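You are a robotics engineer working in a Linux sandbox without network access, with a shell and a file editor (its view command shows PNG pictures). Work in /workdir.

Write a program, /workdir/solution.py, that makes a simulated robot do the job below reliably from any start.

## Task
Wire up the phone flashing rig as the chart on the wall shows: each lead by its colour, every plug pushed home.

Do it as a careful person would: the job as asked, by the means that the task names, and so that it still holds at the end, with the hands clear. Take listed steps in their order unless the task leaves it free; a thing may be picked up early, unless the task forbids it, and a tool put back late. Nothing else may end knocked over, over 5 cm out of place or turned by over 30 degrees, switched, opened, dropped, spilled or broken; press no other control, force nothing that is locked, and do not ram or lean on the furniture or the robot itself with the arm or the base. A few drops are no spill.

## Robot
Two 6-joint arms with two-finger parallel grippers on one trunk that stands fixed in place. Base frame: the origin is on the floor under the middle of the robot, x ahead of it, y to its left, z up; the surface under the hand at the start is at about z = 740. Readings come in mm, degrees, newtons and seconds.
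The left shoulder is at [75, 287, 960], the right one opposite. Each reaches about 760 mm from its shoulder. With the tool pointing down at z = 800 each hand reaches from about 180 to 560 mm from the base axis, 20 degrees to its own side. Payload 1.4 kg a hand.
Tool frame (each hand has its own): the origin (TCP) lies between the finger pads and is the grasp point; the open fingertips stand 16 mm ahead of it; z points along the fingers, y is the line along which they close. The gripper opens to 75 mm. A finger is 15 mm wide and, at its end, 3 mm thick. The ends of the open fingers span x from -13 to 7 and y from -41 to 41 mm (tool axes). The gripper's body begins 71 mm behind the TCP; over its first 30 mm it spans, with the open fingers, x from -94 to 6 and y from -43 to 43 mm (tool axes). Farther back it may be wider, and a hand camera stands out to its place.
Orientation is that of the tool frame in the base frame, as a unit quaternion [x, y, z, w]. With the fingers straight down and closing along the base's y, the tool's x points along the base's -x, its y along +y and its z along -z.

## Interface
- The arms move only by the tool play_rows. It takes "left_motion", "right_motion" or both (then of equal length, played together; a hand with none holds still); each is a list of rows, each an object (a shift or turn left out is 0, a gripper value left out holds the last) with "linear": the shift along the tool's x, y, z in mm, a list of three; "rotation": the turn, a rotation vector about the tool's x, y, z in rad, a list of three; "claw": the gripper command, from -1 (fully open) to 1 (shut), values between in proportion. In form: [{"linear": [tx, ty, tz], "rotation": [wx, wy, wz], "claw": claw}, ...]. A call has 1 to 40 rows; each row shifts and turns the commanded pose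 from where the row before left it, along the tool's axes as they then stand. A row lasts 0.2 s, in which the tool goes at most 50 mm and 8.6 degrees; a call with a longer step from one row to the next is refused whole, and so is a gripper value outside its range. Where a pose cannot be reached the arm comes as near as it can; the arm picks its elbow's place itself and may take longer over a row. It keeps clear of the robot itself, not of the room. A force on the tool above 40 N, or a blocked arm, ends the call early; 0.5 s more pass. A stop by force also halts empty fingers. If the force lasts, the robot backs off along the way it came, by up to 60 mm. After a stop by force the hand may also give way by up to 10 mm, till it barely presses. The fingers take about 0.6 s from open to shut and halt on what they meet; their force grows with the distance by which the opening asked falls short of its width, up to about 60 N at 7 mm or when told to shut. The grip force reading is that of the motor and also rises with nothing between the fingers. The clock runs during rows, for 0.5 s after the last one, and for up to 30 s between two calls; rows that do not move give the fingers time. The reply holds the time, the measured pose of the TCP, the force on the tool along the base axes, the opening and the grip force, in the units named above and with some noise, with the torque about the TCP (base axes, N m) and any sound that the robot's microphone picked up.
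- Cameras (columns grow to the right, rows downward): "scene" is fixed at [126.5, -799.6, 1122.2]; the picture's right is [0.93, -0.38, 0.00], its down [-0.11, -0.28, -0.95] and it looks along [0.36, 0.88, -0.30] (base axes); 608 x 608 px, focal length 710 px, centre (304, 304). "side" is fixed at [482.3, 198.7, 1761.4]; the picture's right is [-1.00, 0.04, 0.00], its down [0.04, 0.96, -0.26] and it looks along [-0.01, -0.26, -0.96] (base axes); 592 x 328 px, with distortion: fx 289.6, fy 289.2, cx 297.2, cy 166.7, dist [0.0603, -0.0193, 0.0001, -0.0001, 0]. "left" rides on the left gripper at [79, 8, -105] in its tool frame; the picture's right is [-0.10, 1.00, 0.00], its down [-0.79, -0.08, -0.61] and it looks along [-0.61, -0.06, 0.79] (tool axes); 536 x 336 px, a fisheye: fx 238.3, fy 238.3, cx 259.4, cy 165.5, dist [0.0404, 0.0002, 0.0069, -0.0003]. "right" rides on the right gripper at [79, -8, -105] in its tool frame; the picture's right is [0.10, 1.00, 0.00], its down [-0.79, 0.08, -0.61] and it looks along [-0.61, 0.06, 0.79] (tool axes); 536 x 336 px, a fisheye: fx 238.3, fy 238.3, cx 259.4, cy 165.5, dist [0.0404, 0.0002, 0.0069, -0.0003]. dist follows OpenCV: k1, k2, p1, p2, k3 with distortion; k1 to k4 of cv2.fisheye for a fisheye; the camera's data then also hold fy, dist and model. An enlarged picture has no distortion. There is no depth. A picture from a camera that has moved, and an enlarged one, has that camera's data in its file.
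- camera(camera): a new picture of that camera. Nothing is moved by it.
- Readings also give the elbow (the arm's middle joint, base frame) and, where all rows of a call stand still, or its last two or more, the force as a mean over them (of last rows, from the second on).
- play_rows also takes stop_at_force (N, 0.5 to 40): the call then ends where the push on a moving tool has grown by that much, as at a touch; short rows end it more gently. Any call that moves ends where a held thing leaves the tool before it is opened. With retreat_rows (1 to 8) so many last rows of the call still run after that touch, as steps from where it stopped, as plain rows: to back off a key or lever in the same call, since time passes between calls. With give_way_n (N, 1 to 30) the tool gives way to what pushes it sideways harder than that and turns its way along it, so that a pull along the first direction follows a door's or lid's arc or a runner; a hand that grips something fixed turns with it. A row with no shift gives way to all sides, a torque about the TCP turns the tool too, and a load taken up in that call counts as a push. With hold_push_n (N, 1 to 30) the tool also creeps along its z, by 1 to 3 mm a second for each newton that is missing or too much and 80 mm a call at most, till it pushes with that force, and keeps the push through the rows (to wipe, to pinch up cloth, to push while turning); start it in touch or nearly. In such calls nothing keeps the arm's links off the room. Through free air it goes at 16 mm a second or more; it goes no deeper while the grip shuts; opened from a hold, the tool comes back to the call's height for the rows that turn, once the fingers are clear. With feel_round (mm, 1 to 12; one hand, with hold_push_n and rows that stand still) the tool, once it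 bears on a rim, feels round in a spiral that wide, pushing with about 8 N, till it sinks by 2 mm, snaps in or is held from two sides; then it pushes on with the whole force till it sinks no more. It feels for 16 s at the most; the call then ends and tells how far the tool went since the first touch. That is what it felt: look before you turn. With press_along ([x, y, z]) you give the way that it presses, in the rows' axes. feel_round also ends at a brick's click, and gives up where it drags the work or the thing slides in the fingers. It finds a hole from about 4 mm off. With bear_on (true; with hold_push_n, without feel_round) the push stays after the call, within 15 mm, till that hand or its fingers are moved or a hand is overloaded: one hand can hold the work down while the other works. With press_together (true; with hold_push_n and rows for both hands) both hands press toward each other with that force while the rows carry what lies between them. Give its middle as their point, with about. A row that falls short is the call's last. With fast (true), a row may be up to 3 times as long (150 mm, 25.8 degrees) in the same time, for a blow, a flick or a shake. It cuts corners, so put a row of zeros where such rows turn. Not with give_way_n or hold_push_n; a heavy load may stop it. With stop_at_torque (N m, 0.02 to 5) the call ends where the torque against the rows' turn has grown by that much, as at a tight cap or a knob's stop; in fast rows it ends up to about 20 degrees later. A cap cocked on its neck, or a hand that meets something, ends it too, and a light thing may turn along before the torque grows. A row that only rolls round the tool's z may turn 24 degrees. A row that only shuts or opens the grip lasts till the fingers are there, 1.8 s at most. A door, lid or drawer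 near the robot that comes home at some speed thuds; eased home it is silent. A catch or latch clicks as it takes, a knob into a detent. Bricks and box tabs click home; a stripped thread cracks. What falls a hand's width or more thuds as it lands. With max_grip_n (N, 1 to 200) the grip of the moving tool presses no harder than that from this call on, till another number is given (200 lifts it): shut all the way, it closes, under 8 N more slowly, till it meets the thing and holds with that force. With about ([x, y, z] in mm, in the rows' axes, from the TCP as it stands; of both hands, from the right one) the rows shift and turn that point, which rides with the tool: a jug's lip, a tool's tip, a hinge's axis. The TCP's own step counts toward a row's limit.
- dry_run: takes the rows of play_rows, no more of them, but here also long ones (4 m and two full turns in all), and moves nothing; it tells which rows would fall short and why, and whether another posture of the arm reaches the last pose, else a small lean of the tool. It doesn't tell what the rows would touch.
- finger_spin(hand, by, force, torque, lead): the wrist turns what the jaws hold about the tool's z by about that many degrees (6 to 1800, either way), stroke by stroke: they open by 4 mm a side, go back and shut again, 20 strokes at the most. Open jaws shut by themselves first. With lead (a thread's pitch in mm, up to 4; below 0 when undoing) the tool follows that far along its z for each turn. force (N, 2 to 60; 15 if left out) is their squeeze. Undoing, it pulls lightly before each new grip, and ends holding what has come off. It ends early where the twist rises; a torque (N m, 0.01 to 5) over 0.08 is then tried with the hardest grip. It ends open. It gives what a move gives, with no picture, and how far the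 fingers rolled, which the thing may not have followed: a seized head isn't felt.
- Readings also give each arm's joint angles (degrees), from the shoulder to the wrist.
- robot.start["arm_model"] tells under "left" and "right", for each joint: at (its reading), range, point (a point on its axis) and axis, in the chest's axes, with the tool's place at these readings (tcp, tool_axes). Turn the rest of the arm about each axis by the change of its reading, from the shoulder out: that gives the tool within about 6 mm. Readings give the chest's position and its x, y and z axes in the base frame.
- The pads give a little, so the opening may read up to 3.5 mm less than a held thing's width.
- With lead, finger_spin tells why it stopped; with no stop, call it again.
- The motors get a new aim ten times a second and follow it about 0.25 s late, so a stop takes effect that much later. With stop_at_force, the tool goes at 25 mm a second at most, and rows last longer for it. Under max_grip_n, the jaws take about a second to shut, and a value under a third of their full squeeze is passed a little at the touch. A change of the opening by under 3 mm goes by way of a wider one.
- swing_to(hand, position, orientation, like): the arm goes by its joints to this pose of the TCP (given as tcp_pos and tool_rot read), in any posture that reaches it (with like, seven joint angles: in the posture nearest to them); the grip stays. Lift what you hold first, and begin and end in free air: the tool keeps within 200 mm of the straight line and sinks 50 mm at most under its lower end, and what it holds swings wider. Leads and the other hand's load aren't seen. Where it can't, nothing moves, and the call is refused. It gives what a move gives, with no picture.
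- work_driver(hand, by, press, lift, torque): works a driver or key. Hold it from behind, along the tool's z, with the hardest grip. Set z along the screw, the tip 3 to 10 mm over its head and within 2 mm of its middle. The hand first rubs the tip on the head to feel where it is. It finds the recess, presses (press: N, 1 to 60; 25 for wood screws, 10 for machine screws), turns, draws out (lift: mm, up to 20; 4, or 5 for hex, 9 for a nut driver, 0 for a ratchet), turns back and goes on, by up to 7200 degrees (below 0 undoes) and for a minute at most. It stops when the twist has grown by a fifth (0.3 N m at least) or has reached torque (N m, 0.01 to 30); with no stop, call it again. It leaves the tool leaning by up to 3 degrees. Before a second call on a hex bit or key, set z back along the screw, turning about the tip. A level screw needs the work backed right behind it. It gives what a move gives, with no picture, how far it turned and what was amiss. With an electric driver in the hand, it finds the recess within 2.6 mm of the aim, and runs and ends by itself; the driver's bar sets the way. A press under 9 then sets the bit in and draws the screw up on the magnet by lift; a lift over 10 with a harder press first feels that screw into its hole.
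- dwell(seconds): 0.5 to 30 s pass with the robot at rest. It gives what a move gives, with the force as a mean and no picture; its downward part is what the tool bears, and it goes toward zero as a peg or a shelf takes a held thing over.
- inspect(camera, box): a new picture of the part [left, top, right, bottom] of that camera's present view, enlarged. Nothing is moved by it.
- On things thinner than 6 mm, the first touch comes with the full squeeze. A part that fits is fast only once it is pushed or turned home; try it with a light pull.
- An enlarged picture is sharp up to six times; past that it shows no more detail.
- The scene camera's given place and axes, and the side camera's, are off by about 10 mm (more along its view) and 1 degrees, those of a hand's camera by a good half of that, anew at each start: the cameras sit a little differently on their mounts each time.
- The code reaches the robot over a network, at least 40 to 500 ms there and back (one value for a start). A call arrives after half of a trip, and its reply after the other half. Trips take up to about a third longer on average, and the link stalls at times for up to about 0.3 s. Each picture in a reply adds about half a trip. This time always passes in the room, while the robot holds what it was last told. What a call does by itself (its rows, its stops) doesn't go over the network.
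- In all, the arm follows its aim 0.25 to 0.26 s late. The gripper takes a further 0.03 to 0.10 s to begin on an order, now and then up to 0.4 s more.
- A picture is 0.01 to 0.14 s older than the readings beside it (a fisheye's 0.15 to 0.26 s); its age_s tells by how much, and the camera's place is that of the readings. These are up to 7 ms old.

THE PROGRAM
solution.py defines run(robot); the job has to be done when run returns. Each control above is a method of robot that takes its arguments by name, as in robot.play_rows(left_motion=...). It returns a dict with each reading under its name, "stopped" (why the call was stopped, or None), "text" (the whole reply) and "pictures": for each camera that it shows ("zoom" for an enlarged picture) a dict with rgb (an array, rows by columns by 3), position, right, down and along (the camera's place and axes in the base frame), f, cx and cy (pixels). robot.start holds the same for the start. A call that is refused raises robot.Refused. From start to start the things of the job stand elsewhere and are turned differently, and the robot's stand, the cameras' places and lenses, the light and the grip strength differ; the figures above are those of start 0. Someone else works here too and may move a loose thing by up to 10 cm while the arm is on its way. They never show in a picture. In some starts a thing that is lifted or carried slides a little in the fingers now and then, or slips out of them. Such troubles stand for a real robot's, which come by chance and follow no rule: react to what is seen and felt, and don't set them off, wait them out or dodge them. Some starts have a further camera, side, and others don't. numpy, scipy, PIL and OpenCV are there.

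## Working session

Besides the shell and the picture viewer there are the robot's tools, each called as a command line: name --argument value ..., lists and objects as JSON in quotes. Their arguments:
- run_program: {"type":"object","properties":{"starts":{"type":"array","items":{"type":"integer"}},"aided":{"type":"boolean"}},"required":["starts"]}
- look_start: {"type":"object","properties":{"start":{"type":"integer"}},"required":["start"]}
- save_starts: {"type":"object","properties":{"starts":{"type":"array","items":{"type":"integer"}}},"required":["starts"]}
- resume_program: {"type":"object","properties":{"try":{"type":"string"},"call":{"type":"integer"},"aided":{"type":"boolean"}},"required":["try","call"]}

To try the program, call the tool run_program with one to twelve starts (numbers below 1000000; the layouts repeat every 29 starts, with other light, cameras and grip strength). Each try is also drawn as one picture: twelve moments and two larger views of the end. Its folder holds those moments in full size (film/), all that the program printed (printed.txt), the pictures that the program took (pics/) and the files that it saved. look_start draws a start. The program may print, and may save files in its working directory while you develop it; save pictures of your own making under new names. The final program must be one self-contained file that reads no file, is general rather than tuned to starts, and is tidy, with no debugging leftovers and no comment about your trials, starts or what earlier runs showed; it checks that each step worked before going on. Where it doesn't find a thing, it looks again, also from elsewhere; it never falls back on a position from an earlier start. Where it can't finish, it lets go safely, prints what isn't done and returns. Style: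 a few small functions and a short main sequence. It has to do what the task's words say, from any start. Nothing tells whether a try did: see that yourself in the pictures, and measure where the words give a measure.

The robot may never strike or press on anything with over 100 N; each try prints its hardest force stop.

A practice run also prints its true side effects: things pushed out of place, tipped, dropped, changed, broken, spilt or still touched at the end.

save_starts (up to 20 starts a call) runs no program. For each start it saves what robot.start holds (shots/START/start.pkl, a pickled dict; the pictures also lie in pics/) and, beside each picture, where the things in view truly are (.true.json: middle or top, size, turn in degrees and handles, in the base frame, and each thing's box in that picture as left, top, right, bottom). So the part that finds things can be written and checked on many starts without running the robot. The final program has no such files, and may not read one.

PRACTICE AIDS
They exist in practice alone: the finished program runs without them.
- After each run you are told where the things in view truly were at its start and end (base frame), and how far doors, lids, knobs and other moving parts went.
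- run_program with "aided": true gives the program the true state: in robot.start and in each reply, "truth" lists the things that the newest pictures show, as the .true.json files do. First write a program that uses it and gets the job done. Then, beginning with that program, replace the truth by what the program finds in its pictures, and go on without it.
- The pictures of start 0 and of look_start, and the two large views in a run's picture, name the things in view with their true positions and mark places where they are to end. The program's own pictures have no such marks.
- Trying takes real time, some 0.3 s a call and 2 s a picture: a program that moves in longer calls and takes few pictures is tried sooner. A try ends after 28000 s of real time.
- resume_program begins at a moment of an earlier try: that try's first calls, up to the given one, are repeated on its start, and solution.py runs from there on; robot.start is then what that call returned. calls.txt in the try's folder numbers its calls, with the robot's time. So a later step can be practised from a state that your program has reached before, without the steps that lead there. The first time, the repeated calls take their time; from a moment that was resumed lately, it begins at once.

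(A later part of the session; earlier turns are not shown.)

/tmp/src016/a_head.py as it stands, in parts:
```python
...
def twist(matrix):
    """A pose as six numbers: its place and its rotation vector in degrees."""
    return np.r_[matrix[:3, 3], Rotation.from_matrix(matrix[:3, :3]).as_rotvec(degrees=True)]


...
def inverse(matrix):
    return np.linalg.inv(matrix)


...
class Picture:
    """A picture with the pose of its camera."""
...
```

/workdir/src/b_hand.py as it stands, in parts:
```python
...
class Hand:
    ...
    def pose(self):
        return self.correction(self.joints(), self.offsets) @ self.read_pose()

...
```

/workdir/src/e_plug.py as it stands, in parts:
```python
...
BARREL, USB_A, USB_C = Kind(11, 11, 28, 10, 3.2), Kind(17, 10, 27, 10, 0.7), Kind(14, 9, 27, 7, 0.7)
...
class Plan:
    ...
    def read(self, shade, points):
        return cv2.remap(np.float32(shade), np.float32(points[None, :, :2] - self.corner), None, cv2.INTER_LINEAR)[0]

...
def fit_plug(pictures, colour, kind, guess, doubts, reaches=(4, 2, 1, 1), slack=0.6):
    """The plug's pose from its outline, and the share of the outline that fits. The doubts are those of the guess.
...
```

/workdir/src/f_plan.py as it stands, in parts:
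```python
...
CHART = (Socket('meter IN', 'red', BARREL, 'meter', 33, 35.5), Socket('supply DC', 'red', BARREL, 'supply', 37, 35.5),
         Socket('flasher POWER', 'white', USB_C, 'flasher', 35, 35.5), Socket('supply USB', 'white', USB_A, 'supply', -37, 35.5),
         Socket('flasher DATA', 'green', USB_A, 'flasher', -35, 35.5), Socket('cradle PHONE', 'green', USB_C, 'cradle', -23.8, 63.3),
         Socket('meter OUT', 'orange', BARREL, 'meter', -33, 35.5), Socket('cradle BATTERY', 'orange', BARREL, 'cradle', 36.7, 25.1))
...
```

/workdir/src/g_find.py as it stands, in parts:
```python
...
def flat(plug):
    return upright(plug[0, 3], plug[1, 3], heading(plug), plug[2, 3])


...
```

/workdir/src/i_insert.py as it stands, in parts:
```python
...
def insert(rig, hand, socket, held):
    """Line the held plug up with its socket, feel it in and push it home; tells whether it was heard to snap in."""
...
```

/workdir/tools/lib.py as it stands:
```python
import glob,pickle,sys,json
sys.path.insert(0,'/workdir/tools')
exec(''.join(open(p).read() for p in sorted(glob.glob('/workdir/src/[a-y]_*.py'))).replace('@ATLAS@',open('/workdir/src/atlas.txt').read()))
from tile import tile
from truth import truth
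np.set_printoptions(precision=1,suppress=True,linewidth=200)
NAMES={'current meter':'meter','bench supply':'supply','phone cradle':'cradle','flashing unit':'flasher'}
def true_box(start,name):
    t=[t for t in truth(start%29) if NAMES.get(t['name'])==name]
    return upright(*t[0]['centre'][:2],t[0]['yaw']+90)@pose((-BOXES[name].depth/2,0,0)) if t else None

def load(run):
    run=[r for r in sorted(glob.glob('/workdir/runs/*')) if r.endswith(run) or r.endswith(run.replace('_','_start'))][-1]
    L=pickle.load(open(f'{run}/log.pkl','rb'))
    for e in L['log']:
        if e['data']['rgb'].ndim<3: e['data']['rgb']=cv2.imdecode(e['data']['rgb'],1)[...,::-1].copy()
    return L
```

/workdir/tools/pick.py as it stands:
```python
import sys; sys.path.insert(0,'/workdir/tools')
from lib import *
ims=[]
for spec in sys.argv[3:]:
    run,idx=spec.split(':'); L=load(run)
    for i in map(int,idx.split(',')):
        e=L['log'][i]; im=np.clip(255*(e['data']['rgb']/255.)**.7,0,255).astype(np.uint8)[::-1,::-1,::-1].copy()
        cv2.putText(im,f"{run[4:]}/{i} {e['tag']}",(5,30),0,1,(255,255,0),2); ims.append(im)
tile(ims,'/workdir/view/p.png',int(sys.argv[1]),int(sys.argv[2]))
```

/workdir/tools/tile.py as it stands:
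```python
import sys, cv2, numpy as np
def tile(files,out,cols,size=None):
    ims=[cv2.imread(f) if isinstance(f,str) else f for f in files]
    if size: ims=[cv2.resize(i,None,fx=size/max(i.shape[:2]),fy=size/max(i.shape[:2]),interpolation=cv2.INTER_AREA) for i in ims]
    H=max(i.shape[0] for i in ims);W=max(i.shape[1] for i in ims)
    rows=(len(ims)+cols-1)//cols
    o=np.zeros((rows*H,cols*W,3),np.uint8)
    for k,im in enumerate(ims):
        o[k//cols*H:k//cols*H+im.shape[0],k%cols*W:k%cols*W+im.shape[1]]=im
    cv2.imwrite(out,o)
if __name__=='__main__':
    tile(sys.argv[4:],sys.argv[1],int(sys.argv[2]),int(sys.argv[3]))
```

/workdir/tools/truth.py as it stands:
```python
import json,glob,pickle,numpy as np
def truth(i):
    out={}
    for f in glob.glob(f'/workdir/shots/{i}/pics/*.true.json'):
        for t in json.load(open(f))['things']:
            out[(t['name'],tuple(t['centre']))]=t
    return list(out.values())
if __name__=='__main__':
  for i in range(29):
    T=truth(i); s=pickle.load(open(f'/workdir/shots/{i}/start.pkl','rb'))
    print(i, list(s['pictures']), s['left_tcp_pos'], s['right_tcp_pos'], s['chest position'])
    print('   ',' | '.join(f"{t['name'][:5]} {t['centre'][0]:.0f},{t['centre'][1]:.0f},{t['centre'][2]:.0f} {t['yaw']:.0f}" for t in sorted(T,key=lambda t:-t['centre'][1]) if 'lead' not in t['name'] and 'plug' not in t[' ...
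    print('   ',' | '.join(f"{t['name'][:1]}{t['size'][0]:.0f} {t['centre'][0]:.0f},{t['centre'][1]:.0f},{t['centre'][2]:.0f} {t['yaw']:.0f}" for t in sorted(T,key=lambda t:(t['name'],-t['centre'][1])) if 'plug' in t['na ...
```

View /workdir/view/p.png

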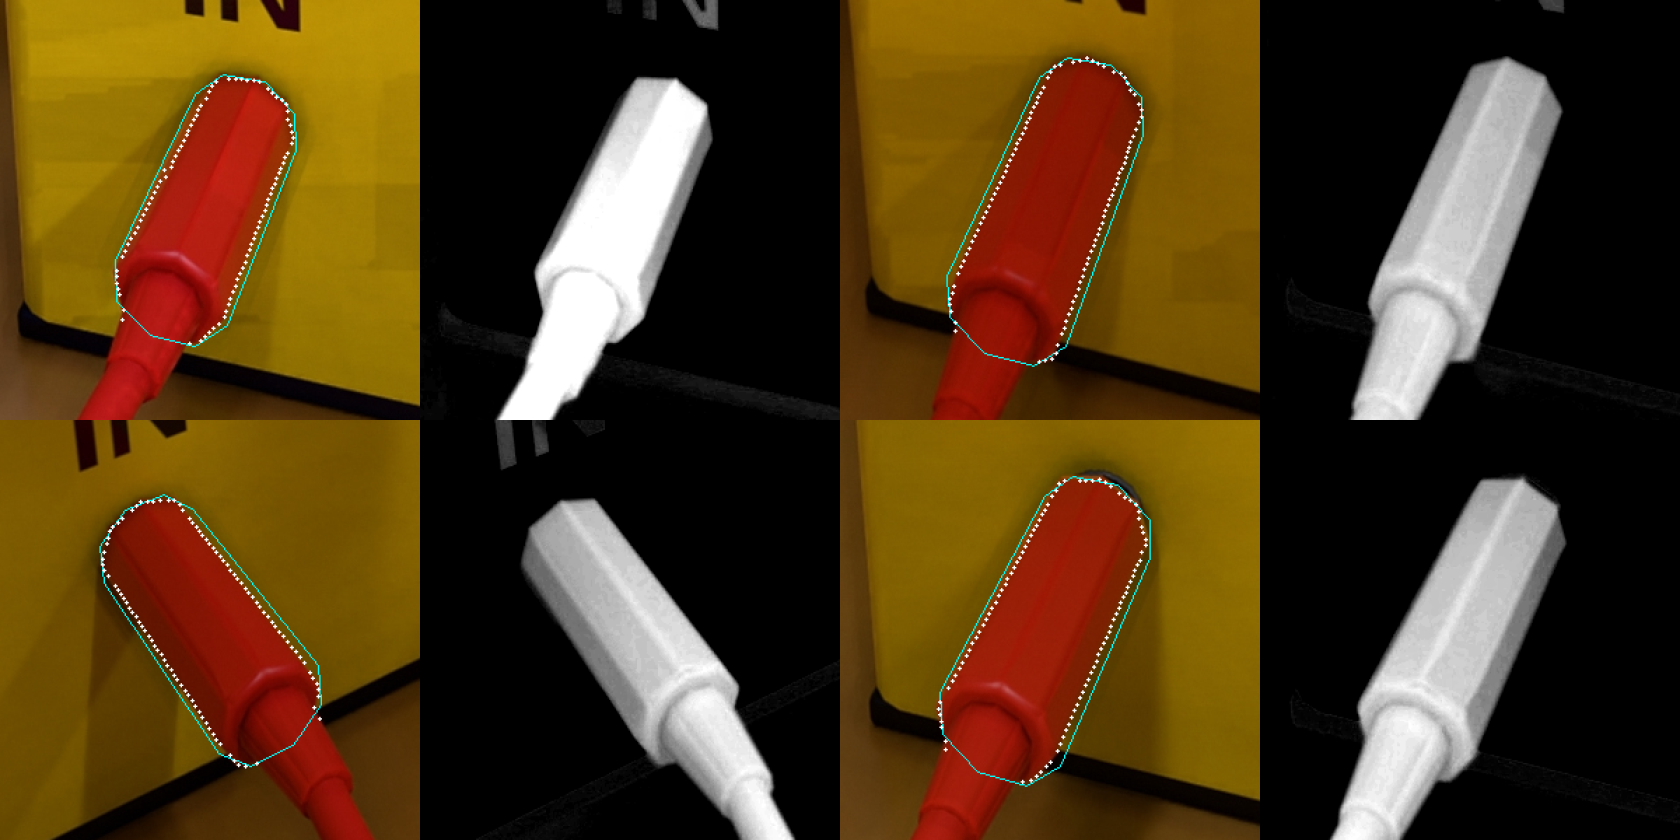

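```bash
cd /workdir && nproc && cat > /tmp/seat3.py <<'EOF'
import sys; sys.path.insert(0,'/workdir/tools')
from lib import *
from collections import defaultdict
S=pickle.load(open('/tmp/seats.pkl','rb'))
for slack in (0.3,1.0):
  R=defaultdict(list)
  for n,i,e in S:
    so=[s for s in CHART if s.label==e['more'][0]][0]; place=e['more'][1]
    p=Picture(e['data'],e['pose'])
    plug,share=fit_plug([p],so.colour,so.kind,place,(12,.3,.3,1,1,3),(5,3,2,1),slack)
    R[so.label].append((n,i,(inverse(place)@plug)[0,3],share))
  print('slack',slack)
  for k,v in R.items():
    a=np.array(v); print(k.ljust(15),len(a),'x',np.round(np.percentile(a[:,2],[10,50,90]),2).tolist(),'share',np.round(np.percentile(a[:,3],[0,10,50]),2).tolist(),[(n,i,round(float(x),1),round(float(s),2)) for n,i,x,s in v if abs(x+.3)>.7 or s<.4])
EOF
python3 /tmp/seat3.py
```

```text
2
slack 0.3
flasher DATA    40 x [-1.44, -0.93, -0.71] share [0.66, 0.69, 0.84] [(0, 144, -1.4, 0.9), (0, 146, -1.4, 0.78), (0, 193, -1.1, 0.91), (0, 195, -1.3, 0.77), (4, 248, -1.0, 0.9), (6, 164, -1.5, 0.91), (7, 206, -1.0, 0.9), (12, 136, -1.1, 0.9), (12, 138, -1.2, 0.68), (15, 139, -1.4, 0.9), (15, 201, -1.4, 0.9), (15, 263, -1.4, 0.9), (25, 170, -1.1, 0.82), (25, 172, -2.0, 0.77), (25, 224, -1.3, 0.84), (25, 226, -1.7, 0.75), (26, 172, -1.2, 0.84)]
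flasher POWER   36 x [-1.82, -0.95, -0.53] share [0.79, 0.83, 0.85] [(0, 148, -1.1, 0.83), (0, 197, -1.1, 0.89), (1, 170, -1.1, 0.85), (3, 160, -1.6, 0.9), (6, 170, -1.1, 0.83), (7, 210, -1.0, 0.9), (12, 140, -2.7, 0.91), (19, 143, -1.5, 0.89), (19, 204, -1.5, 0.89), (19, 257, -1.5, 0.9), (25, 176, -2.8, 0.83), (25, 228, -2.1, 0.83), (25, 230, -3.0, 0.85)]
cradle PHONE    36 x [-2.97, -1.73, -1.2] share [0.32, 0.53, 0.8] [(0, 152, -1.7, 0.71), (0, 154, -1.7, 0.75), (0, 201, -2.1, 0.76), (0, 203, -1.5, 0.75), (1, 174, -4.7, 0.62), (1, 176, -1.9, 0.32), (3, 164, -1.3, 0.83), (3, 166, -1.5, 0.83), (4, 187, -1.4, 0.89), (4, 189, -1.5, 0.87), (6, 172, -3.4, 0.82), (6, 174, -2.8, 0.77), (7, 214, -1.3, 0.85), (7, 216, -1.4, 0.81), (12, 144, -1.9, 0.89), (12, 146, -1.9, 0.76), (15, 147, -2.3, 0.78), (15, 149, -2.0, 0.41), (15, 209, -3.0, 0.75), (15, 211, -1.9, 0.43), (15, 271, -3.0, 0.81), (15, 273, -2.0, 0.42), (19, 147, -1.5, 0.74), (19, 149, -2.5, 0.78), (19, 208, -1.6, 0.78), (19, 210, -2.4, 0.8), (19, 261, -1.7, 0.74), (19, 263, -2.9, 0.81), (20, 161, -1.0, 0.89), (20, 163, -1.2, 0.82), (20, 228, -1.0, 0.89), (20, 230, -1.2, 0.83), (25, 178, -1.2, 0.83), (25, 180, -2.3, 0.83), (25, 232, -1.3, 0.83), (25, 234, -1.5, 0.82)]
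supply USB      32 x [-2.58, -1.52, -1.03] share [0.38, 0.88, 0.89] [(0, 156, -2.2, 0.9), (0, 158, -2.3, 0.9), (0, 205, -1.1, 0.9), (0, 207, -2.4, 0.92), (3, 172, -1.1, 0.91), (3, 174, -1.5, 0.89), (4, 191, -1.6, 0.9), (4, 193, -2.8, 0.91), (6, 180, -1.1, 0.88), (7, 222, -5.5, 0.38), (7, 224, -3.1, 0.42), (12, 152, -1.4, 0.91), (12, 154, -2.6, 0.91), (15, 155, -1.2, 0.89), (15, 157, -1.6, 0.88), (15, 217, -1.2, 0.89), (15, 219, -1.6, 0.88), (15, 279, -1.1, 0.9), (15, 281, -1.6, 0.89), (19, 157, -1.1, 0.88), (19, 218, -1.3, 0.88), (19, 269, -1.0, 0.89), (19, 271, -1.3, 0.88), (20, 165, -1.8, 0.9), (20, 167, -2.2, 0.9), (20, 232, -1.9, 0.91), (20, 234, -1.6, 0.9), (26, 180, -1.5, 0.91), (26, 182, -1.1, 0.78)]
supply DC       32 x [-0.3, -0.03, 0.28] share [0.3, 0.43, 0.88] [(1, 178, -1.0, 0.89), (25, 186, 0.0, 0.33), (25, 188, 0.0, 0.31), (25, 242, -0.1, 0.3), (26, 186, 0.9, 0.5)]
meter OUT       27 x [-0.66, -0.18, 0.12] share [0.38, 0.39, 0.55] [(4, 200, -3.5, 0.65), (15, 163, -0.6, 0.38), (15, 225, -0.6, 0.38), (19, 226, 0.2, 0.39)]
meter IN        24 x [-1.63, -0.31, -0.06] share [0.24, 0.27, 0.42] [(1, 186, -0.5, 0.35), (4, 204, -0.0, 0.33), (6, 184, -1.6, 0.88), (6, 186, -1.6, 0.55), (12, 164, 1.9, 0.45), (12, 166, -0.6, 0.37), (15, 167, -0.3, 0.26), (15, 169, -0.1, 0.26), (19, 167, -0.3, 0.3), (19, 169, -0.2, 0.28), (20, 177, -3.3, 0.27), (20, 179, -2.8, 0.24), (26, 188, -0.3, 0.28), (26, 190, -0.2, 0.29)]
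cradle BATTERY  26 x [0.17, 0.57, 0.92] share [0.46, 0.56, 0.86] [(6, 176, 1.0, 0.46), (6, 178, 0.5, 0.85), (7, 218, 0.4, 0.89), (12, 148, 0.9, 0.5), (12, 150, 1.5, 0.72), (15, 153, 0.9, 0.86), (15, 213, 0.4, 0.9), (15, 215, 0.8, 0.86), (15, 275, 0.4, 0.89), (15, 277, 0.8, 0.86), (19, 151, 0.6, 0.66), (19, 153, 0.7, 0.9), (19, 212, 0.6, 0.8), (19, 214, 0.6, 0.89), (19, 265, 0.7, 0.74), (19, 267, 0.6, 0.89), (25, 184, 0.7, 0.64), (26, 176, 0.6, 0.55), (26, 178, 0.8, 0.88)]
slack 1.0
flasher DATA    40 x [-1.66, -1.01, -0.77] share [0.66, 0.69, 0.84] [(0, 144, -1.7, 0.91), (0, 146, -1.7, 0.78), (0, 193, -1.5, 0.91), (0, 195, -1.6, 0.77), (1, 166, -1.2, 0.91), (4, 248, -1.3, 0.89), (6, 164, -1.6, 0.9), (7, 206, -1.3, 0.91), (12, 136, -1.4, 0.9), (12, 138, -1.4, 0.68), (15, 139, -1.6, 0.91), (15, 201, -1.7, 0.91), (15, 203, -1.0, 0.78), (15, 263, -1.6, 0.91), (15, 265, -1.0, 0.77), (25, 170, -1.3, 0.83), (25, 172, -2.1, 0.76), (25, 224, -1.6, 0.84), (25, 226, -1.8, 0.76), (26, 172, -1.4, 0.84), (26, 174, -1.2, 0.74)]
flasher POWER   36 x [-2.27, -1.41, -0.95] share [0.43, 0.65, 0.88] [(0, 148, -1.7, 0.89), (0, 150, -1.4, 0.88), (0, 197, -1.6, 0.89), (0, 199, -1.3, 0.87), (1, 170, -1.7, 0.89), (1, 172, -1.6, 0.88), (3, 160, -1.9, 0.9), (3, 162, -1.2, 0.88), (4, 183, -1.3, 0.9), (6, 168, -1.5, 0.89), (6, 170, -1.7, 0.89), (7, 210, -1.4, 0.9), (12, 140, -3.0, 0.64), (12, 142, -1.5, 0.87), (15, 143, -1.4, 0.89), (15, 145, -1.2, 0.84), (15, 205, -1.4, 0.89), (15, 207, -1.3, 0.83), (15, 267, -1.4, 0.89), (15, 269, -1.2, 0.85), (19, 143, -1.7, 0.62), (19, 204, -1.7, 0.65), (19, 257, -1.7, 0.63), (20, 157, -1.1, 0.89), (20, 224, -1.2, 0.88), (25, 174, -1.0, 0.83), (25, 176, -3.4, 0.88), (25, 228, -2.6, 0.43), (25, 230, -3.6, 0.88)]
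cradle PHONE    36 x [-3.6, -2.27, -1.66] share [0.4, 0.48, 0.85] [(0, 152, -1.8, 0.75), (0, 154, -3.2, 0.89), (0, 201, -2.3, 0.76), (0, 203, -3.0, 0.9), (1, 174, -4.8, 0.5), (1, 176, -2.5, 0.4), (3, 164, -1.9, 0.89), (3, 166, -2.3, 0.88), (4, 187, -1.8, 0.89), (4, 189, -1.9, 0.89), (6, 172, -3.8, 0.83), (6, 174, -4.5, 0.53), (7, 214, -1.8, 0.9), (7, 216, -1.9, 0.86), (12, 144, -2.3, 0.9), (12, 146, -2.5, 0.83), (15, 147, -2.3, 0.45), (15, 149, -2.1, 0.46), (15, 209, -2.6, 0.49), (15, 211, -1.9, 0.49), (15, 271, -3.4, 0.61), (15, 273, -2.2, 0.48), (19, 147, -2.0, 0.84), (19, 149, -3.5, 0.87), (19, 208, -2.1, 0.8), (19, 210, -3.4, 0.88), (19, 261, -2.1, 0.83), (19, 263, -3.9, 0.87), (20, 161, -1.4, 0.9), (20, 163, -1.5, 0.83), (20, 228, -1.4, 0.9), (20, 230, -1.5, 0.84), (25, 178, -1.8, 0.9), (25, 180, -2.8, 0.88), (25, 232, -2.0, 0.89), (25, 234, -2.4, 0.86)]
supply USB      32 x [-2.65, -1.69, -1.08] share [0.32, 0.45, 0.87] [(0, 156, -2.2, 0.89), (0, 158, -2.4, 0.9), (0, 205, -1.1, 0.71), (0, 207, -2.1, 0.35), (3, 172, -1.2, 0.9), (3, 174, -1.7, 0.89), (4, 191, -1.7, 0.58), (4, 193, -3.0, 0.58), (6, 180, -1.1, 0.87), (7, 222, -5.1, 0.32), (7, 224, -3.2, 0.43), (12, 152, -1.5, 0.58), (12, 154, -2.7, 0.4), (15, 155, -1.3, 0.8), (15, 157, -1.7, 0.77), (15, 217, -1.2, 0.74), (15, 219, -1.7, 0.76), (15, 279, -1.2, 0.76), (15, 281, -1.7, 0.86), (19, 157, -1.2, 0.88), (19, 218, -1.4, 0.88), (19, 269, -1.1, 0.9), (19, 271, -1.4, 0.89), (20, 165, -2.0, 0.91), (20, 167, -2.6, 0.9), (20, 232, -2.1, 0.91), (20, 234, -1.9, 0.83), (26, 180, -1.8, 0.91), (26, 182, -1.5, 0.78)]
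supply DC       32 x [-0.52, -0.22, 0.24] share [0.51, 0.82, 0.88] [(1, 178, -1.2, 0.89), (25, 188, 0.6, 0.82), (25, 242, 0.6, 0.81), (26, 186, 1.0, 0.51)]
meter OUT       27 x [-0.69, -0.17, 0.21] share [0.62, 0.74, 0.82] [(4, 200, -3.6, 0.77)]
meter IN        24 x [-1.9, -0.27, 0.3] share [0.58, 0.59, 0.8] [(6, 184, -1.9, 0.89), (6, 186, -1.9, 0.77), (12, 164, 1.9, 0.81), (20, 177, -3.0, 0.6), (20, 179, -2.5, 0.81)]
cradle BATTERY  26 x [-0.01, 0.44, 0.91] share [0.49, 0.54, 0.83] [(6, 176, 1.6, 0.78), (12, 148, 1.0, 0.49), (12, 150, 1.2, 0.82), (15, 151, 0.4, 0.54), (15, 153, 0.8, 0.85), (15, 213, 0.4, 0.54), (15, 215, 0.6, 0.85), (15, 275, 0.6, 0.53), (15, 277, 0.7, 0.85), (19, 151, 0.8, 0.79), (19, 212, 0.7, 0.8), (19, 265, 0.8, 0.8), (25, 184, 0.4, 0.9), (26, 176, 0.6, 0.85), (26, 178, 0.6, 0.86)]
```

```bash
cd /workdir && ls runs/021_start20 | grep -v '^cp' ; ls runs/021_start20/pics | wc -l; ls runs/021_start20/pics | tail -5; ls runs/021_start20/film; cat runs/021_start20/printed.txt; grep -h "HEARD" runs/021_*/notes.txt | sort | uniq -c | head; python3 tools/pick.py 4 400 021_12:140,142,152,154 021_25:176,178 021_6:172,174,184,186 021_20:161,157
```

```text
calls.txt
film
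film.png
log.pkl
notes.txt
pics
printed.txt
solution.py
504
995_zoom.png
998_zoom.json
998_zoom.png
999_zoom.json
999_zoom.png
00_0s.png
01_53s.png
02_110s.png
03_168s.png
04_237s.png
05_334s.png
06_537s.png
07_740s.png
08_913s.png
09_1070s.png
10_1323s.png
11_1510s.png
Stopped: dev time limit
Not done: red lead to meter IN, orange lead to cradle BATTERY.
      1 HEARD 189 thud
      1 HEARD 239 snap
      1 HEARD 247 snap
      1 HEARD 700 snap
      1 HEARD 880 pop
      1 [100 trouble] HEARD 392 thud
      1 [124 down] HEARD 512 thud
```

View /workdir/view/p.png

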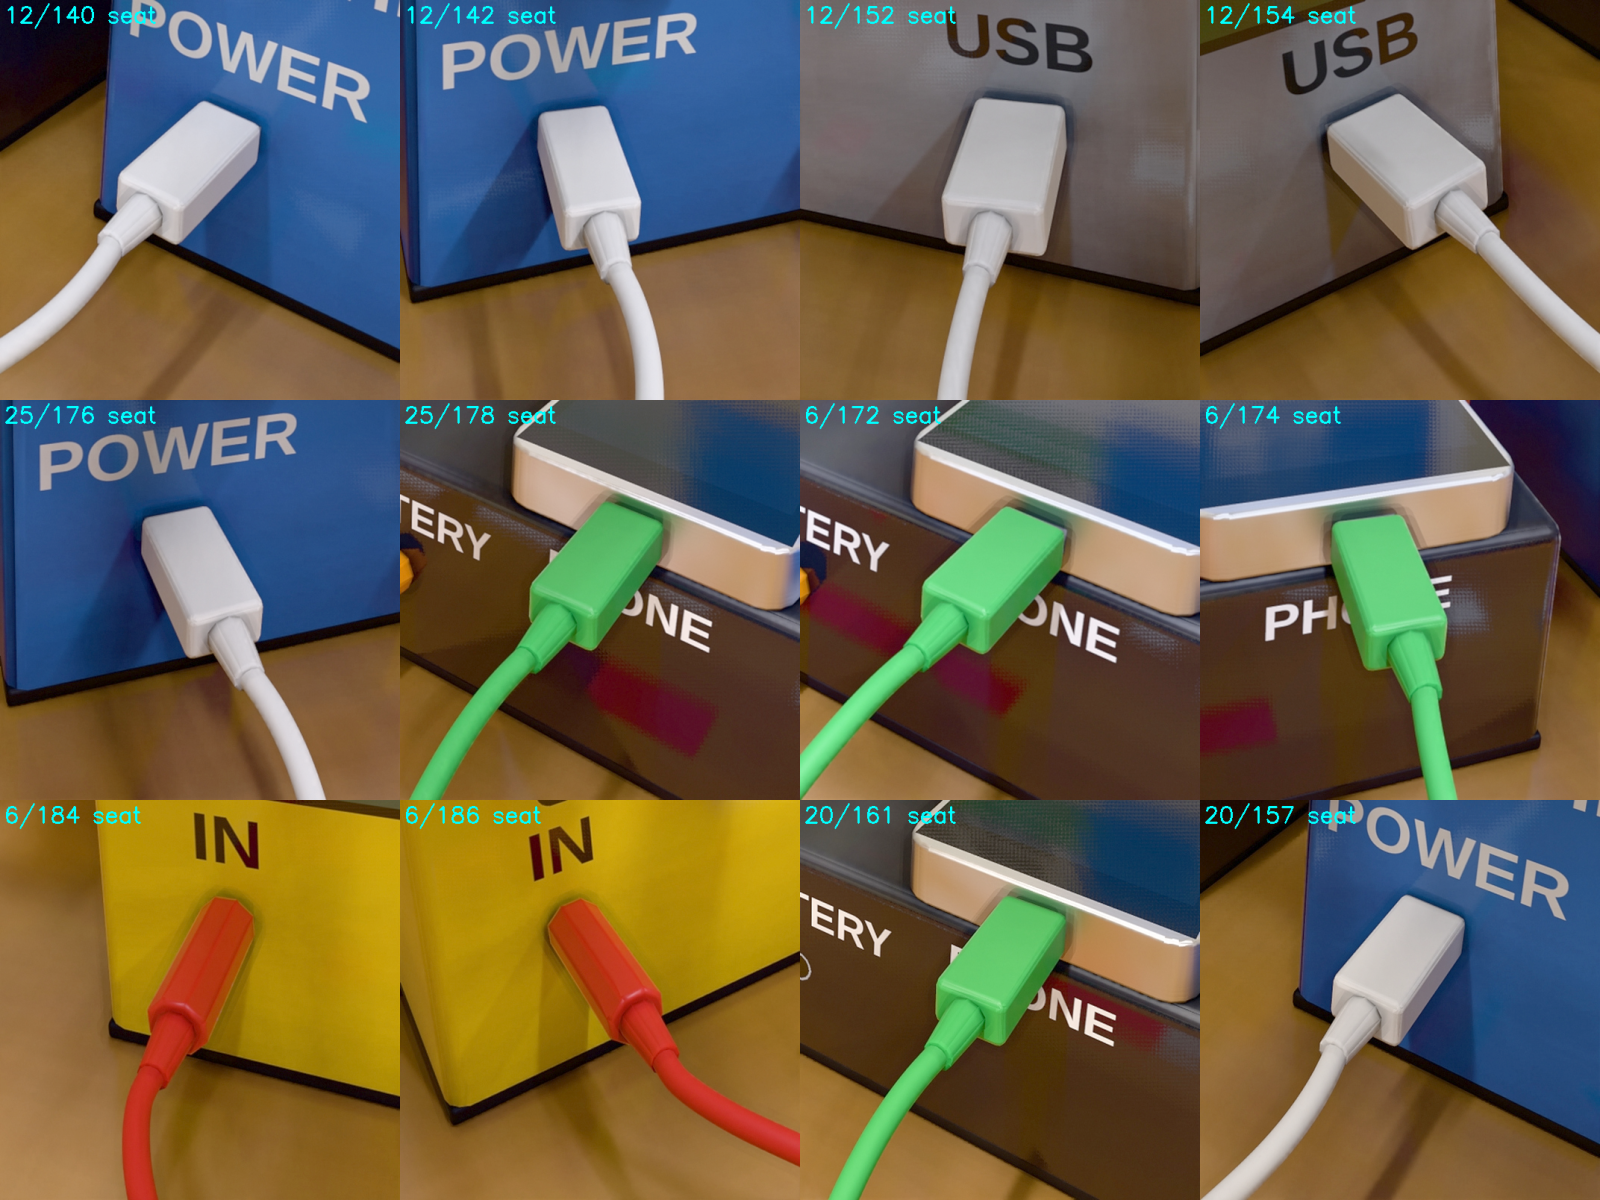

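```bash
cd /workdir && cat > /tmp/seat4.py <<'EOF'
import sys; sys.path.insert(0,'/workdir/tools')
from lib import *
from collections import defaultdict
S=pickle.load(open('/tmp/seats.pkl','rb'))
R=defaultdict(list); seen=set()
for (n,i,e),(m,j,f) in zip(S,S[1:]):
    if n!=m or j!=i+2 or e['more'][0]!=f['more'][0] or (n,e['more'][0]) in seen: continue
    seen.add((n,e['more'][0]))
    so=[s for s in CHART if s.label==e['more'][0]][0]
    P=[Picture(g['data'],inverse(g['more'][1])@g['pose']) for g in (e,f)]
    plug,share=fit_plug(P,so.colour,so.kind,np.eye(4),(12,6,6,40,20,20),(5,3,2,1,1),.8)
    singles=[fit_plug([p],so.colour,so.kind,np.eye(4),(12,3,1,40,2,20),(5,3,2,1,1),.8) for p in P]
    R[so.label].append((n,twist(plug),round(share,2),[(round(float(s[0][0,3]),1),round(float(s[1]),2)) for s in singles]))
for k,v in R.items():
    print(k)
    for r in v: print('   ',*r)
EOF
python3 /tmp/seat4.py
```

```text
flasher DATA
    0 [-1.3  0.2  0.4 -0.6 -2.6  0.7] 0.84 [(-1.6, 0.9), (-1.6, 0.79)]
    1 [-1.   0.2  0.5 -1.4 -1.4 -0.1] 0.8 [(-1.0, 0.91), (-0.9, 0.68)]
    3 [-1.1  0.1  0.5  0.2 -0.9  0.8] 0.91 [(-0.9, 0.91), (-0.9, 0.91)]
    4 [-0.7  0.2  0.5 -0.8 -1.5  0.2] 0.78 [(-0.3, 0.89), (-0.9, 0.67)]
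    6 [-1.2  0.2  0.4 -0.4 -1.2 -2.3] 0.79 [(-1.2, 0.9), (-1.0, 0.66)]
    7 [-1.2 -0.1  0.5  0.6 -1.2  0.5] 0.9 [(-1.2, 0.9), (-0.9, 0.91)]
    12 [-1.  -0.1  0.3 -0.5 -2.2 -0. ] 0.79 [(-1.3, 0.9), (-1.3, 0.68)]
    15 [-1.3  0.2  0.5 -0.3 -1.2 -2.3] 0.84 [(-1.4, 0.91), (-0.8, 0.75)]
    19 [-0.6  0.   0.4  0.1 -1.4  0.1] 0.78 [(-0.8, 0.85), (-0.3, 0.7)]
    20 [-1.4 -0.   0.6 -0.5  0.3 -0.7] 0.82 [(-0.8, 0.91), (-0.7, 0.74)]
    25 [-1.4 -0.   0.2  0.  -1.5  2.1] 0.79 [(-1.3, 0.82), (-1.9, 0.76)]
    26 [-1.   0.2  0.3 -1.  -1.7  0.1] 0.79 [(-1.2, 0.84), (-1.2, 0.73)]
flasher POWER
    0 [-1.2  0.2  0.6 -0.1 -3.  -0.3] 0.89 [(-1.4, 0.89), (-1.4, 0.87)]
    1 [-1.2  0.1  0.6 -1.4 -3.2 -0. ] 0.89 [(-1.5, 0.89), (-1.6, 0.88)]
    3 [-1.6  0.3  0.8  1.1 -2.6 -2.1] 0.88 [(-1.4, 0.89), (-1.4, 0.88)]
    4 [-1.2  0.2  0.7 -1.8 -2.  -0.7] 0.89 [(-1.1, 0.89), (-0.9, 0.88)]
    6 [-1.4 -0.   0.7 -1.8 -2.9  0. ] 0.89 [(-1.3, 0.88), (-1.5, 0.88)]
    7 [-1.2  0.2  0.7 -0.6 -2.1 -0.5] 0.89 [(-1.1, 0.9), (-0.9, 0.87)]
    12 [-2.5  0.2  1.  -0.8 -2.3 -4.5] 0.9 [(-2.4, 0.91), (-1.8, 0.88)]
    15 [-1.2  0.2  0.7 -0.9 -2.6 -0. ] 0.87 [(-1.2, 0.89), (-1.2, 0.83)]
    19 [-1.4  0.4  0.6 -1.6 -2.  -3.4] 0.89 [(-1.4, 0.89), (-1.3, 0.88)]
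    20 [-0.7 -0.3  0.2  1.1 -1.9 -0.1] 0.89 [(-1.0, 0.88), (-0.8, 0.89)]
    25 [-2.1 -0.2  1.  -0.6 -4.   2.8] 0.89 [(-1.3, 0.88), (-3.0, 0.88)]
cradle PHONE
    0 [-2.2  0.1  0.4  0.4 -5.3 -0.9] 0.89 [(-2.8, 0.79), (-3.3, 0.88)]
    1 [-3.2  0.3  0.5 -4.2 -2.6 -8.6] 0.9 [(-4.4, 0.92), (-2.7, 0.88)]
    3 [-1.7 -0.1  0.6 -0.3 -3.1  0.4] 0.88 [(-1.8, 0.9), (-2.1, 0.88)]
    4 [-2.   0.1  0.7 -1.4 -2.1  0.2] 0.89 [(-1.6, 0.89), (-1.8, 0.89)]
    6 [-3.   0.1  0.  -0.7 -4.4 -3. ] 0.89 [(-3.9, 0.9), (-4.8, 0.87)]
    7 [-1.9  0.   0.8 -1.5 -2.6  0.3] 0.89 [(-1.7, 0.9), (-1.8, 0.85)]
    12 [-2.1  0.1  0.5 -0.9 -2.5 -1.1] 0.88 [(-2.0, 0.89), (-2.5, 0.83)]
    15 [-2.8  0.   1.1 -4.  -6.1 -6.5] 0.84 [(-3.1, 0.76), (-3.3, 0.87)]
    19 [-2.1 -0.1  0.4 -1.2 -4.   0.8] 0.89 [(-2.2, 0.9), (-3.3, 0.88)]
    20 [-1.7  0.   0.7 -1.3 -1.6  1.2] 0.86 [(-1.2, 0.89), (-1.3, 0.83)]
    25 [-2.3 -0.2  0.9 -1.  -2.9  0.5] 0.89 [(-1.6, 0.9), (-2.5, 0.87)]
supply USB
    0 [-2.9  0.4  0.7  0.3 -0.3  0.9] 0.89 [(-2.2, 0.9), (-2.4, 0.9)]
    3 [-1.7  0.1  0.6 -1.8 -1.1  2.3] 0.89 [(-1.4, 0.9), (-1.5, 0.89)]
    4 [-2.6 -0.2  0.7 -0.5 -0.9  5. ] 0.9 [(-2.2, 0.9), (-2.6, 0.91)]
    6 [-1.4  0.3  0.5 -1.4 -0.2 -0.2] 0.88 [(-1.1, 0.88), (-0.9, 0.89)]
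    7 [-5.6  1.7  0.7  0.1  2.8 -5.1] 0.9 [(-5.1, 0.89), (-3.3, 0.89)]
    12 [-2.6 -0.3  0.7 -0.4 -0.2  5. ] 0.91 [(-2.0, 0.9), (-2.2, 0.9)]
    15 [-2.3 -0.1  1.   0.  -0.2  4.1] 0.89 [(-1.6, 0.89), (-1.6, 0.89)]
    19 [-1.9  0.1  0.9 -0.8  0.5  3.3] 0.89 [(-0.9, 0.9), (-1.0, 0.89)]
    20 [-2.4  0.1  0.8 -1.4 -1.9  2.6] 0.91 [(-2.3, 0.91), (-2.3, 0.9)]
    26 [-1.4  0.1  0.5  0.3 -2.1 -0.7] 0.84 [(-1.7, 0.91), (-1.6, 0.79)]
supply DC
    0 [-0.1 -0.1  0.2 17.3 -1.1  0.2] 0.9 [(-0.1, 0.9), (-0.3, 0.91)]
    1 [-1.2 -0.1  0.3 15.6 -0.1  0.5] 0.89 [(-1.0, 0.9), (-0.7, 0.9)]
    4 [-0.5  0.   0.2 19.7 -0.3  0.3] 0.89 [(-0.2, 0.9), (-0.4, 0.89)]
    12 [-0.3 -0.   0.1 22.3 -0.6  0.1] 0.89 [(-0.3, 0.89), (-0.3, 0.9)]
    15 [ -0.3   0.1   0.3 -17.4  -0.5  -0.6] 0.91 [(-0.2, 0.91), (-0.1, 0.91)]
    19 [ -0.2   0.1   0.4 -18.5   0.1  -0.5] 0.9 [(0.2, 0.91), (0.1, 0.9)]
    20 [ -0.4   0.1   0.2 -17.1  -0.7  -0.2] 0.9 [(-0.3, 0.9), (-0.3, 0.91)]
    25 [-0.3 -0.1  0.4 21.7 -1.   0.7] 0.9 [(-0.2, 0.91), (-0.2, 0.89)]
    26 [-0.2 -0.1  0.7 23.3  0.3  0.6] 0.9 [(0.2, 0.92), (1.0, 0.9)]
meter OUT
    0 [-0.4  0.1  0.1 16.2 -0.8 -1.1] 0.89 [(-0.2, 0.91), (-0.6, 0.91)]
    1 [-0.4  0.1  0.2 10.5 -0.2  0.6] 0.82 [(0.0, 0.9), (-0.2, 0.78)]
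    12 [-0.7  0.2  0.3 21.8 -0.5 -1. ] 0.87 [(-0.6, 0.9), (-0.3, 0.85)]
    15 [ -0.9   0.1   0.5 -23.9  -1.3  -1.6] 0.88 [(-1.0, 0.9), (-0.9, 0.83)]
    19 [-0.4  0.1  0.2 22.2  1.2 -0.4] 0.86 [(0.3, 0.92), (0.4, 0.8)]
    20 [-0.5  0.3  0.2 20.9 -1.6 -1.4] 0.91 [(-0.8, 0.92), (-0.7, 0.9)]
    25 [-0.2  0.1  0.  19.7 -0.6 -0.3] 0.86 [(-0.4, 0.89), (-0.3, 0.83)]
meter IN
    0 [-0.3  0.  -0.4 20.8  0.4 -1. ] 0.67 [(-0.3, 0.9), (-0.2, 0.57)]
    1 [-0.5 -0.2  0.1 21.7 -1.3  0.2] 0.89 [(-0.8, 0.9), (-0.7, 0.88)]
    4 [-0.4  0.1  0.1 23.5 -0.6 -0.4] 0.87 [(-0.3, 0.89), (-0.4, 0.88)]
    6 [ -1.7   0.1  -0.  -21.   -0.7   0. ] 0.8 [(-1.7, 0.86), (-1.8, 0.76)]
    12 [-0.  -0.4  0.5 25.2 -2.   0. ] 0.79 [(1.2, 0.88), (-1.1, 0.76)]
    15 [-0.4  0.   0.2 25.9 -0.7  0.5] 0.88 [(-0.5, 0.91), (-0.4, 0.86)]
    19 [-0.3  0.1  0.1 25.9 -1.   0.4] 0.9 [(-0.6, 0.91), (-0.5, 0.89)]
    20 [-3.5 -0.   0.3 27.7 -0.8 -1.3] 0.88 [(-3.3, 0.91), (-3.3, 0.85)]
    25 [-0.8 -0.4  0.4 24.6  0.2 -0.5] 0.8 [(-0.0, 0.88), (-0.3, 0.75)]
    26 [ -0.4   0.1   0.1 -27.9  -1.4  -0.5] 0.91 [(-0.8, 0.9), (-0.6, 0.88)]
cradle BATTERY
    3 [ -0.1   0.1   0.6 -16.9  -3.7   1.1] 0.87 [(-0.5, 0.86), (-0.6, 0.86)]
    6 [ -0.3  -0.    0.9 -18.3  -0.6   0.7] 0.87 [(0.6, 0.87), (0.3, 0.86)]
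    7 [ -0.8   0.1   0.8 -12.8   0.5   1.1] 0.9 [(0.3, 0.89), (0.2, 0.9)]
    12 [ -0.5   0.4   1.5 -18.   -0.   -2.6] 0.89 [(1.1, 0.91), (0.8, 0.87)]
    15 [ -1.1   0.2   1.  -19.1   3.   -0.7] 0.89 [(0.8, 0.88), (1.0, 0.88)]
    19 [ -0.4   0.3   1.  -12.3  -0.9  -1.9] 0.9 [(0.3, 0.9), (0.2, 0.9)]
    25 [ -0.7   0.3   0.7 -19.7   0.5  -2.5] 0.9 [(0.1, 0.9), (0.2, 0.9)]
    26 [ -0.6   0.1   0.9 -18.4   0.3  -1.4] 0.88 [(0.3, 0.9), (0.5, 0.86)]
```

```bash
cd /workdir && python3 - <<'EOF'
import re,glob
from collections import defaultdict
R=defaultdict(list)
for n in (0,1,3,4,6,7,12,15,19,20,25,26):
    for s in open(f'/workdir/runs/021_start{n}/notes.txt').read().split('=====')[1:]:
        k=re.search(r'seen \[([^\]]*)\] \[([^\]]*)\]',s)
        if k:
            v=[float(x) for x in k[1].split()]; f=[float(x) for x in k[2].split(',')]
            felt=re.findall(r'felt (\[[^\]]*\]) (\S+) (.{12}).*uch: (\[[^\]]*\])',s)
            R[s.split()[1]].append(f"{n:3d} seen {v} f {f} {felt[-1][1:] if felt else ''} {'P' if 'press' in s.split('felt')[-1] else ''}")
for k in ('POWER','PHONE','USB','IN'):
    print(k); print('\n'.join(R[k]))
EOF
```

```text
POWER
  0 seen [-1.1, -0.4, 0.7, -0.1, 1.6, 1.7] f [0.4, 0.8, 0.9]  
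  1 seen [-1.2, 0.2, 0.3, -1.5, 0.1, 0.8] f [0.3, 1.9, 0.0]  
  3 seen [0.5, -0.2, 0.6, -0.6, -0.3, -0.0] f [-0.8, 1.1, 1.3]  
  4 seen [-5.6, -0.4, 1.1, -1.5, 2.7, 0.8] f [0.4, 0.6, 0.2]  
  6 seen [-0.9, 0.1, 0.1, 0.1, 3.3, -0.7] f [2.1, 0.8, -0.6] ('snap', ' it sank and', '[6.3, 0.5, 2.4]') 
  7 seen [0.6, 0.2, 0.1, -0.5, 0.6, 0.8] f [0.6, 1.3, -0.1]  
 12 seen [-2.3, -0.1, -1.4, -0.7, 7.5, 0.7] f [1.9, -0.2, -2.6] ('snap', ' it sank and', '[7.2, 0.1, 2.3]') 
 15 seen [-2.3, -0.1, 0.5, -0.3, 1.8, 0.9] f [-0.1, 1.1, 0.3]  
 19 seen [-1.7, -0.2, 0.9, -0.8, 2.4, 0.2] f [0.0, -0.2, -0.1] ('snap', ' it sank and', '[5.9, 0.1, 2.2]') 
 20 seen [-1.3, -0.1, 0.6, -0.3, 0.9, -0.1] f [0.7, 0.7, -0.1] ('snap', ' it sank and', '[5.7, 0.3, 1.5]') 
 25 seen [-2.5, -0.5, -7.1, -1.0, 0.6, 1.1] f [0.2, 0.6, 0.2]  
PHONE
  0 seen [2.7, 0.4, -0.3, -1.6, 3.9, 1.5] f [0.7, 1.0, -0.9]  
  1 seen [0.4, 0.2, 0.3, -1.7, 2.4, 1.8] f [1.4, 1.0, -0.4]  
  3 seen [-1.0, -0.4, 0.1, -0.8, 0.2, 0.0] f [-0.2, 1.3, 0.5] ('snap', ' it sank and', '[5.4, 0.6, 1.0]') 
  4 seen [-3.0, -0.3, 1.0, -2.0, 3.5, 1.2] f [0.4, 0.5, -1.3] ('snap', ' it sank and', '[6.5, 0.2, 3.2]') 
  6 seen [-0.2, 0.0, 0.4, -1.5, 2.2, 0.7] f [0.7, 0.0, -0.3]  
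  7 seen [-1.9, 0.3, 0.7, -0.9, 1.5, 1.5] f [0.9, 0.6, -0.7]  
 12 seen [-0.4, 0.2, 0.4, -1.6, 3.3, 2.1] f [0.1, 0.6, 0.2]  
 15 seen [1.4, 0.5, -0.2, -2.1, 2.5, 2.7] f [1.1, 1.1, -1.7]  
 19 seen [-0.2, 0.2, 0.1, -0.8, 0.1, 1.2] f [-0.4, 0.7, 0.3] ('snap', ' it sank and', '[6.0, 0.8, 1.0]') 
 20 seen [-0.8, 0.1, 0.2, -2.0, 0.9, 1.5] f [0.6, 0.6, -1.4]  
 25 seen [1.7, 0.6, 0.2, -2.0, 1.5, 1.9] f [0.7, 0.0, -0.3]  
USB
  0 seen [1.0, 0.7, 0.1, -2.1, 6.1, 4.4] f [-0.4, 0.7, -0.1]  P
  1 seen [-0.0, 0.5, 0.7, -5.2, 5.1, 3.3] f [0.2, 1.2, -1.1]  
  3 seen [0.7, -0.7, 0.1, -2.9, 1.7, 3.3] f [0.5, 0.8, -0.5]  
  4 seen [-3.7, -0.6, 0.4, -4.4, 2.8, 3.6] f [-0.6, -0.3, -0.4]  
  6 seen [-3.8, 0.6, 0.7, -3.0, 6.9, 1.6] f [0.4, 1.0, -2.5] ('snap', ' it sank and', '[8.4, 0.5, 4.4]') 
  7 seen [13.4, -6.7, -3.4, -2.1, 4.1, 0.1] f [-0.6, 0.0, 0.4] ('None', ' it sank and', '[3.2, 0.8, 1.7]') P
 12 seen [3.5, 0.2, -0.2, -4.2, 3.6, 4.0] f [-0.1, 0.8, -0.2]  
 15 seen [0.0, 0.5, 0.6, -2.3, 4.9, 2.8] f [-1.1, -0.4, 0.0]  P
 19 seen [5.0, 1.4, -0.5, -2.7, 2.5, 3.3] f [-0.3, 0.6, -0.8] ('snap', ' it sank and', '[7.1, 0.1, 1.7]') 
 20 seen [-3.8, 0.2, 1.1, -4.8, 2.2, 1.9] f [0.5, -0.7, -0.7] ('snap', ' it sank and', '[6.7, 0.0, 2.3]') 
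 26 seen [-0.4, 0.2, 0.9, 0.5, 0.8, -0.6] f [0.5, -0.4, 0.9]  
IN
  0 seen [-2.3, 0.5, 0.4, 2.0, 3.2, -0.8] f [0.3, -1.4, -1.6] ('snap', 'it sank and ', '[7.4, 0.6, 2.7]') 
  1 seen [0.5, 0.2, 0.1, 0.3, 1.0, 0.7] f [1.5, 0.2, -1.3]  
  4 seen [-0.5, 0.4, -0.0, 0.6, 1.2, -0.7] f [-0.1, -0.7, -1.1] ('snap', 'it sank and ', '[6.7, 1.0, 1.8]') 
  6 seen [-1.2, 0.3, -0.2, 1.8, 4.3, -0.9] f [1.3, -0.4, -1.4] ('snap', 'it sank and ', '[7.9, 0.5, 2.9]') 
  7 seen [-3.0, 0.2, 0.6, 0.6, -0.1, 0.2] f [0.2, -0.7, -0.5] ('snap', 'it sank and ', '[6.2, 0.0, 0.8]') 
 12 seen [-3.1, 0.2, -3.4, 3.5, 8.6, 0.9] f [1.1, -0.5, -2.2] ('snap', 'it sank and ', '[8.9, 2.2, 2.2]') 
 15 seen [-1.8, 0.3, 0.5, 4.1, 5.7, 1.9] f [0.2, 0.4, -1.4]  
 19 seen [-0.6, 0.2, 0.1, 0.4, 0.2, -0.0] f [-0.1, 0.3, 1.7] ('snap', 'it sank and ', '[6.4, 0.0, 0.8]') 
 20 seen [-0.9, 0.5, -0.4, 0.2, 0.9, -1.3] f [0.0, -0.4, 0.0] ('snap', 'it sank and ', '[6.8, 1.6, 1.7]') 
 25 seen [0.3, 0.2, 0.3, 0.0, -0.2, 0.3] f [0.7, 0.5, 0.6] ('snap', 'it sank and ', '[6.4, 0.3, 1.2]') 
 26 seen [0.1, 0.4, -0.0, -0.4, 0.3, 0.1] f [0.5, 0.3, 1.2] ('snap', 'it sank and ', '[6.3, 0.6, 1.1]') 
```

```bash
cd /workdir && cat > /tmp/roll.py <<'EOF'
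import sys; sys.path.insert(0,'/workdir/tools')
from lib import *
ims=[]
for n in (0,4,12,15,19,25):
    L=load(f'021_{n}')['log']; out=[]
    for e,f in zip(L,L[1:]):
        if e['tag']=='high' and f['tag']=='low':
            so=[s for s in CHART if s.label==e['more'][0]][0]
            if so.kind!=BARREL: continue
            P=[Picture(g['data'],g['pose']) for g in (e,f)]
            plug,share=fit_plug(P,so.colour,so.kind,f['more'][1],(2.5,6,5,3,3,4),(5,3,2,1))
            r=[]
            for roll in (0,22):
                p2,s2=fit_plug(P,so.colour,so.kind,plug@pose(turn=(roll,0,0)),(2.5,6,5,40,3,4),(2,1,1))
                r+= [round(float(twist(inverse(flat(plug))@p2)[3])),round(float(s2),2)]
            out.append((so.label[-3:],round(float(share),2),*r))
    print(n,out[:6])
    for e in L:
        if e['tag']=='held' and e['more'][0][0]==11 and len(ims)<12 and np.random.rand()<.2:
            ims.append(np.clip(255*(e['data']['rgb']/255.)**.7,0,255).astype(np.uint8)[::-1,::-1,::-1][120:420,120:420].copy())
tile(ims,'/workdir/view/p.png',4,350)
EOF
python3 /tmp/roll.py
```

```text
0 [(' IN', 0.85, -22, 0.87, 27, 0.9), (' DC', 0.63, -14, 0.75, 26, 0.77), ('OUT', 0.83, -17, 0.87, 27, 0.88), ('ERY', 0.69, -9, 0.74, 30, 0.73), ('ERY', 0.48, -3, 0.46, 32, 0.54), ('ERY', 0.7, -22, 0.76, 22, 0.75)]
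4 [(' IN', 0.84, -8, 0.82, 23, 0.88), (' DC', 0.84, -13, 0.88, 31, 0.89), ('OUT', 0.88, -19, 0.93, 26, 0.93), ('ERY', 0.71, -10, 0.76, 34, 0.75), ('ERY', 0.62, 0, 0.64, 21, 0.73), ('ERY', 0.82, -5, 0.79, 25, 0.85)]
12 [(' IN', 0.87, 18, 0.88, 12, 0.89), (' DC', 0.86, -14, 0.91, 28, 0.9), ('OUT', 0.86, 17, 0.89, 16, 0.89), ('ERY', 0.62, -8, 0.63, 35, 0.64)]
15 [(' IN', 0.82, -21, 0.86, 30, 0.84), (' DC', 0.84, -5, 0.85, 39, 0.85), ('OUT', 0.67, -1, 0.69, 25, 0.7), ('ERY', 0.73, -2, 0.73, 33, 0.72), ('ERY', 0.63, 1, 0.64, 18, 0.69)]
19 [(' IN', 0.88, 1, 0.87, 5, 0.89), (' DC', 0.87, -12, 0.89, 33, 0.89), ('OUT', 0.88, -7, 0.88, 29, 0.89), ('ERY', 0.86, -8, 0.85, 37, 0.85)]
25 [(' IN', 0.67, 20, 0.7, 24, 0.85), (' DC', 0.83, -13, 0.85, 24, 0.86), ('OUT', 0.79, -16, 0.86, 27, 0.87), ('ERY', 0.73, -10, 0.75, 27, 0.77)]
```

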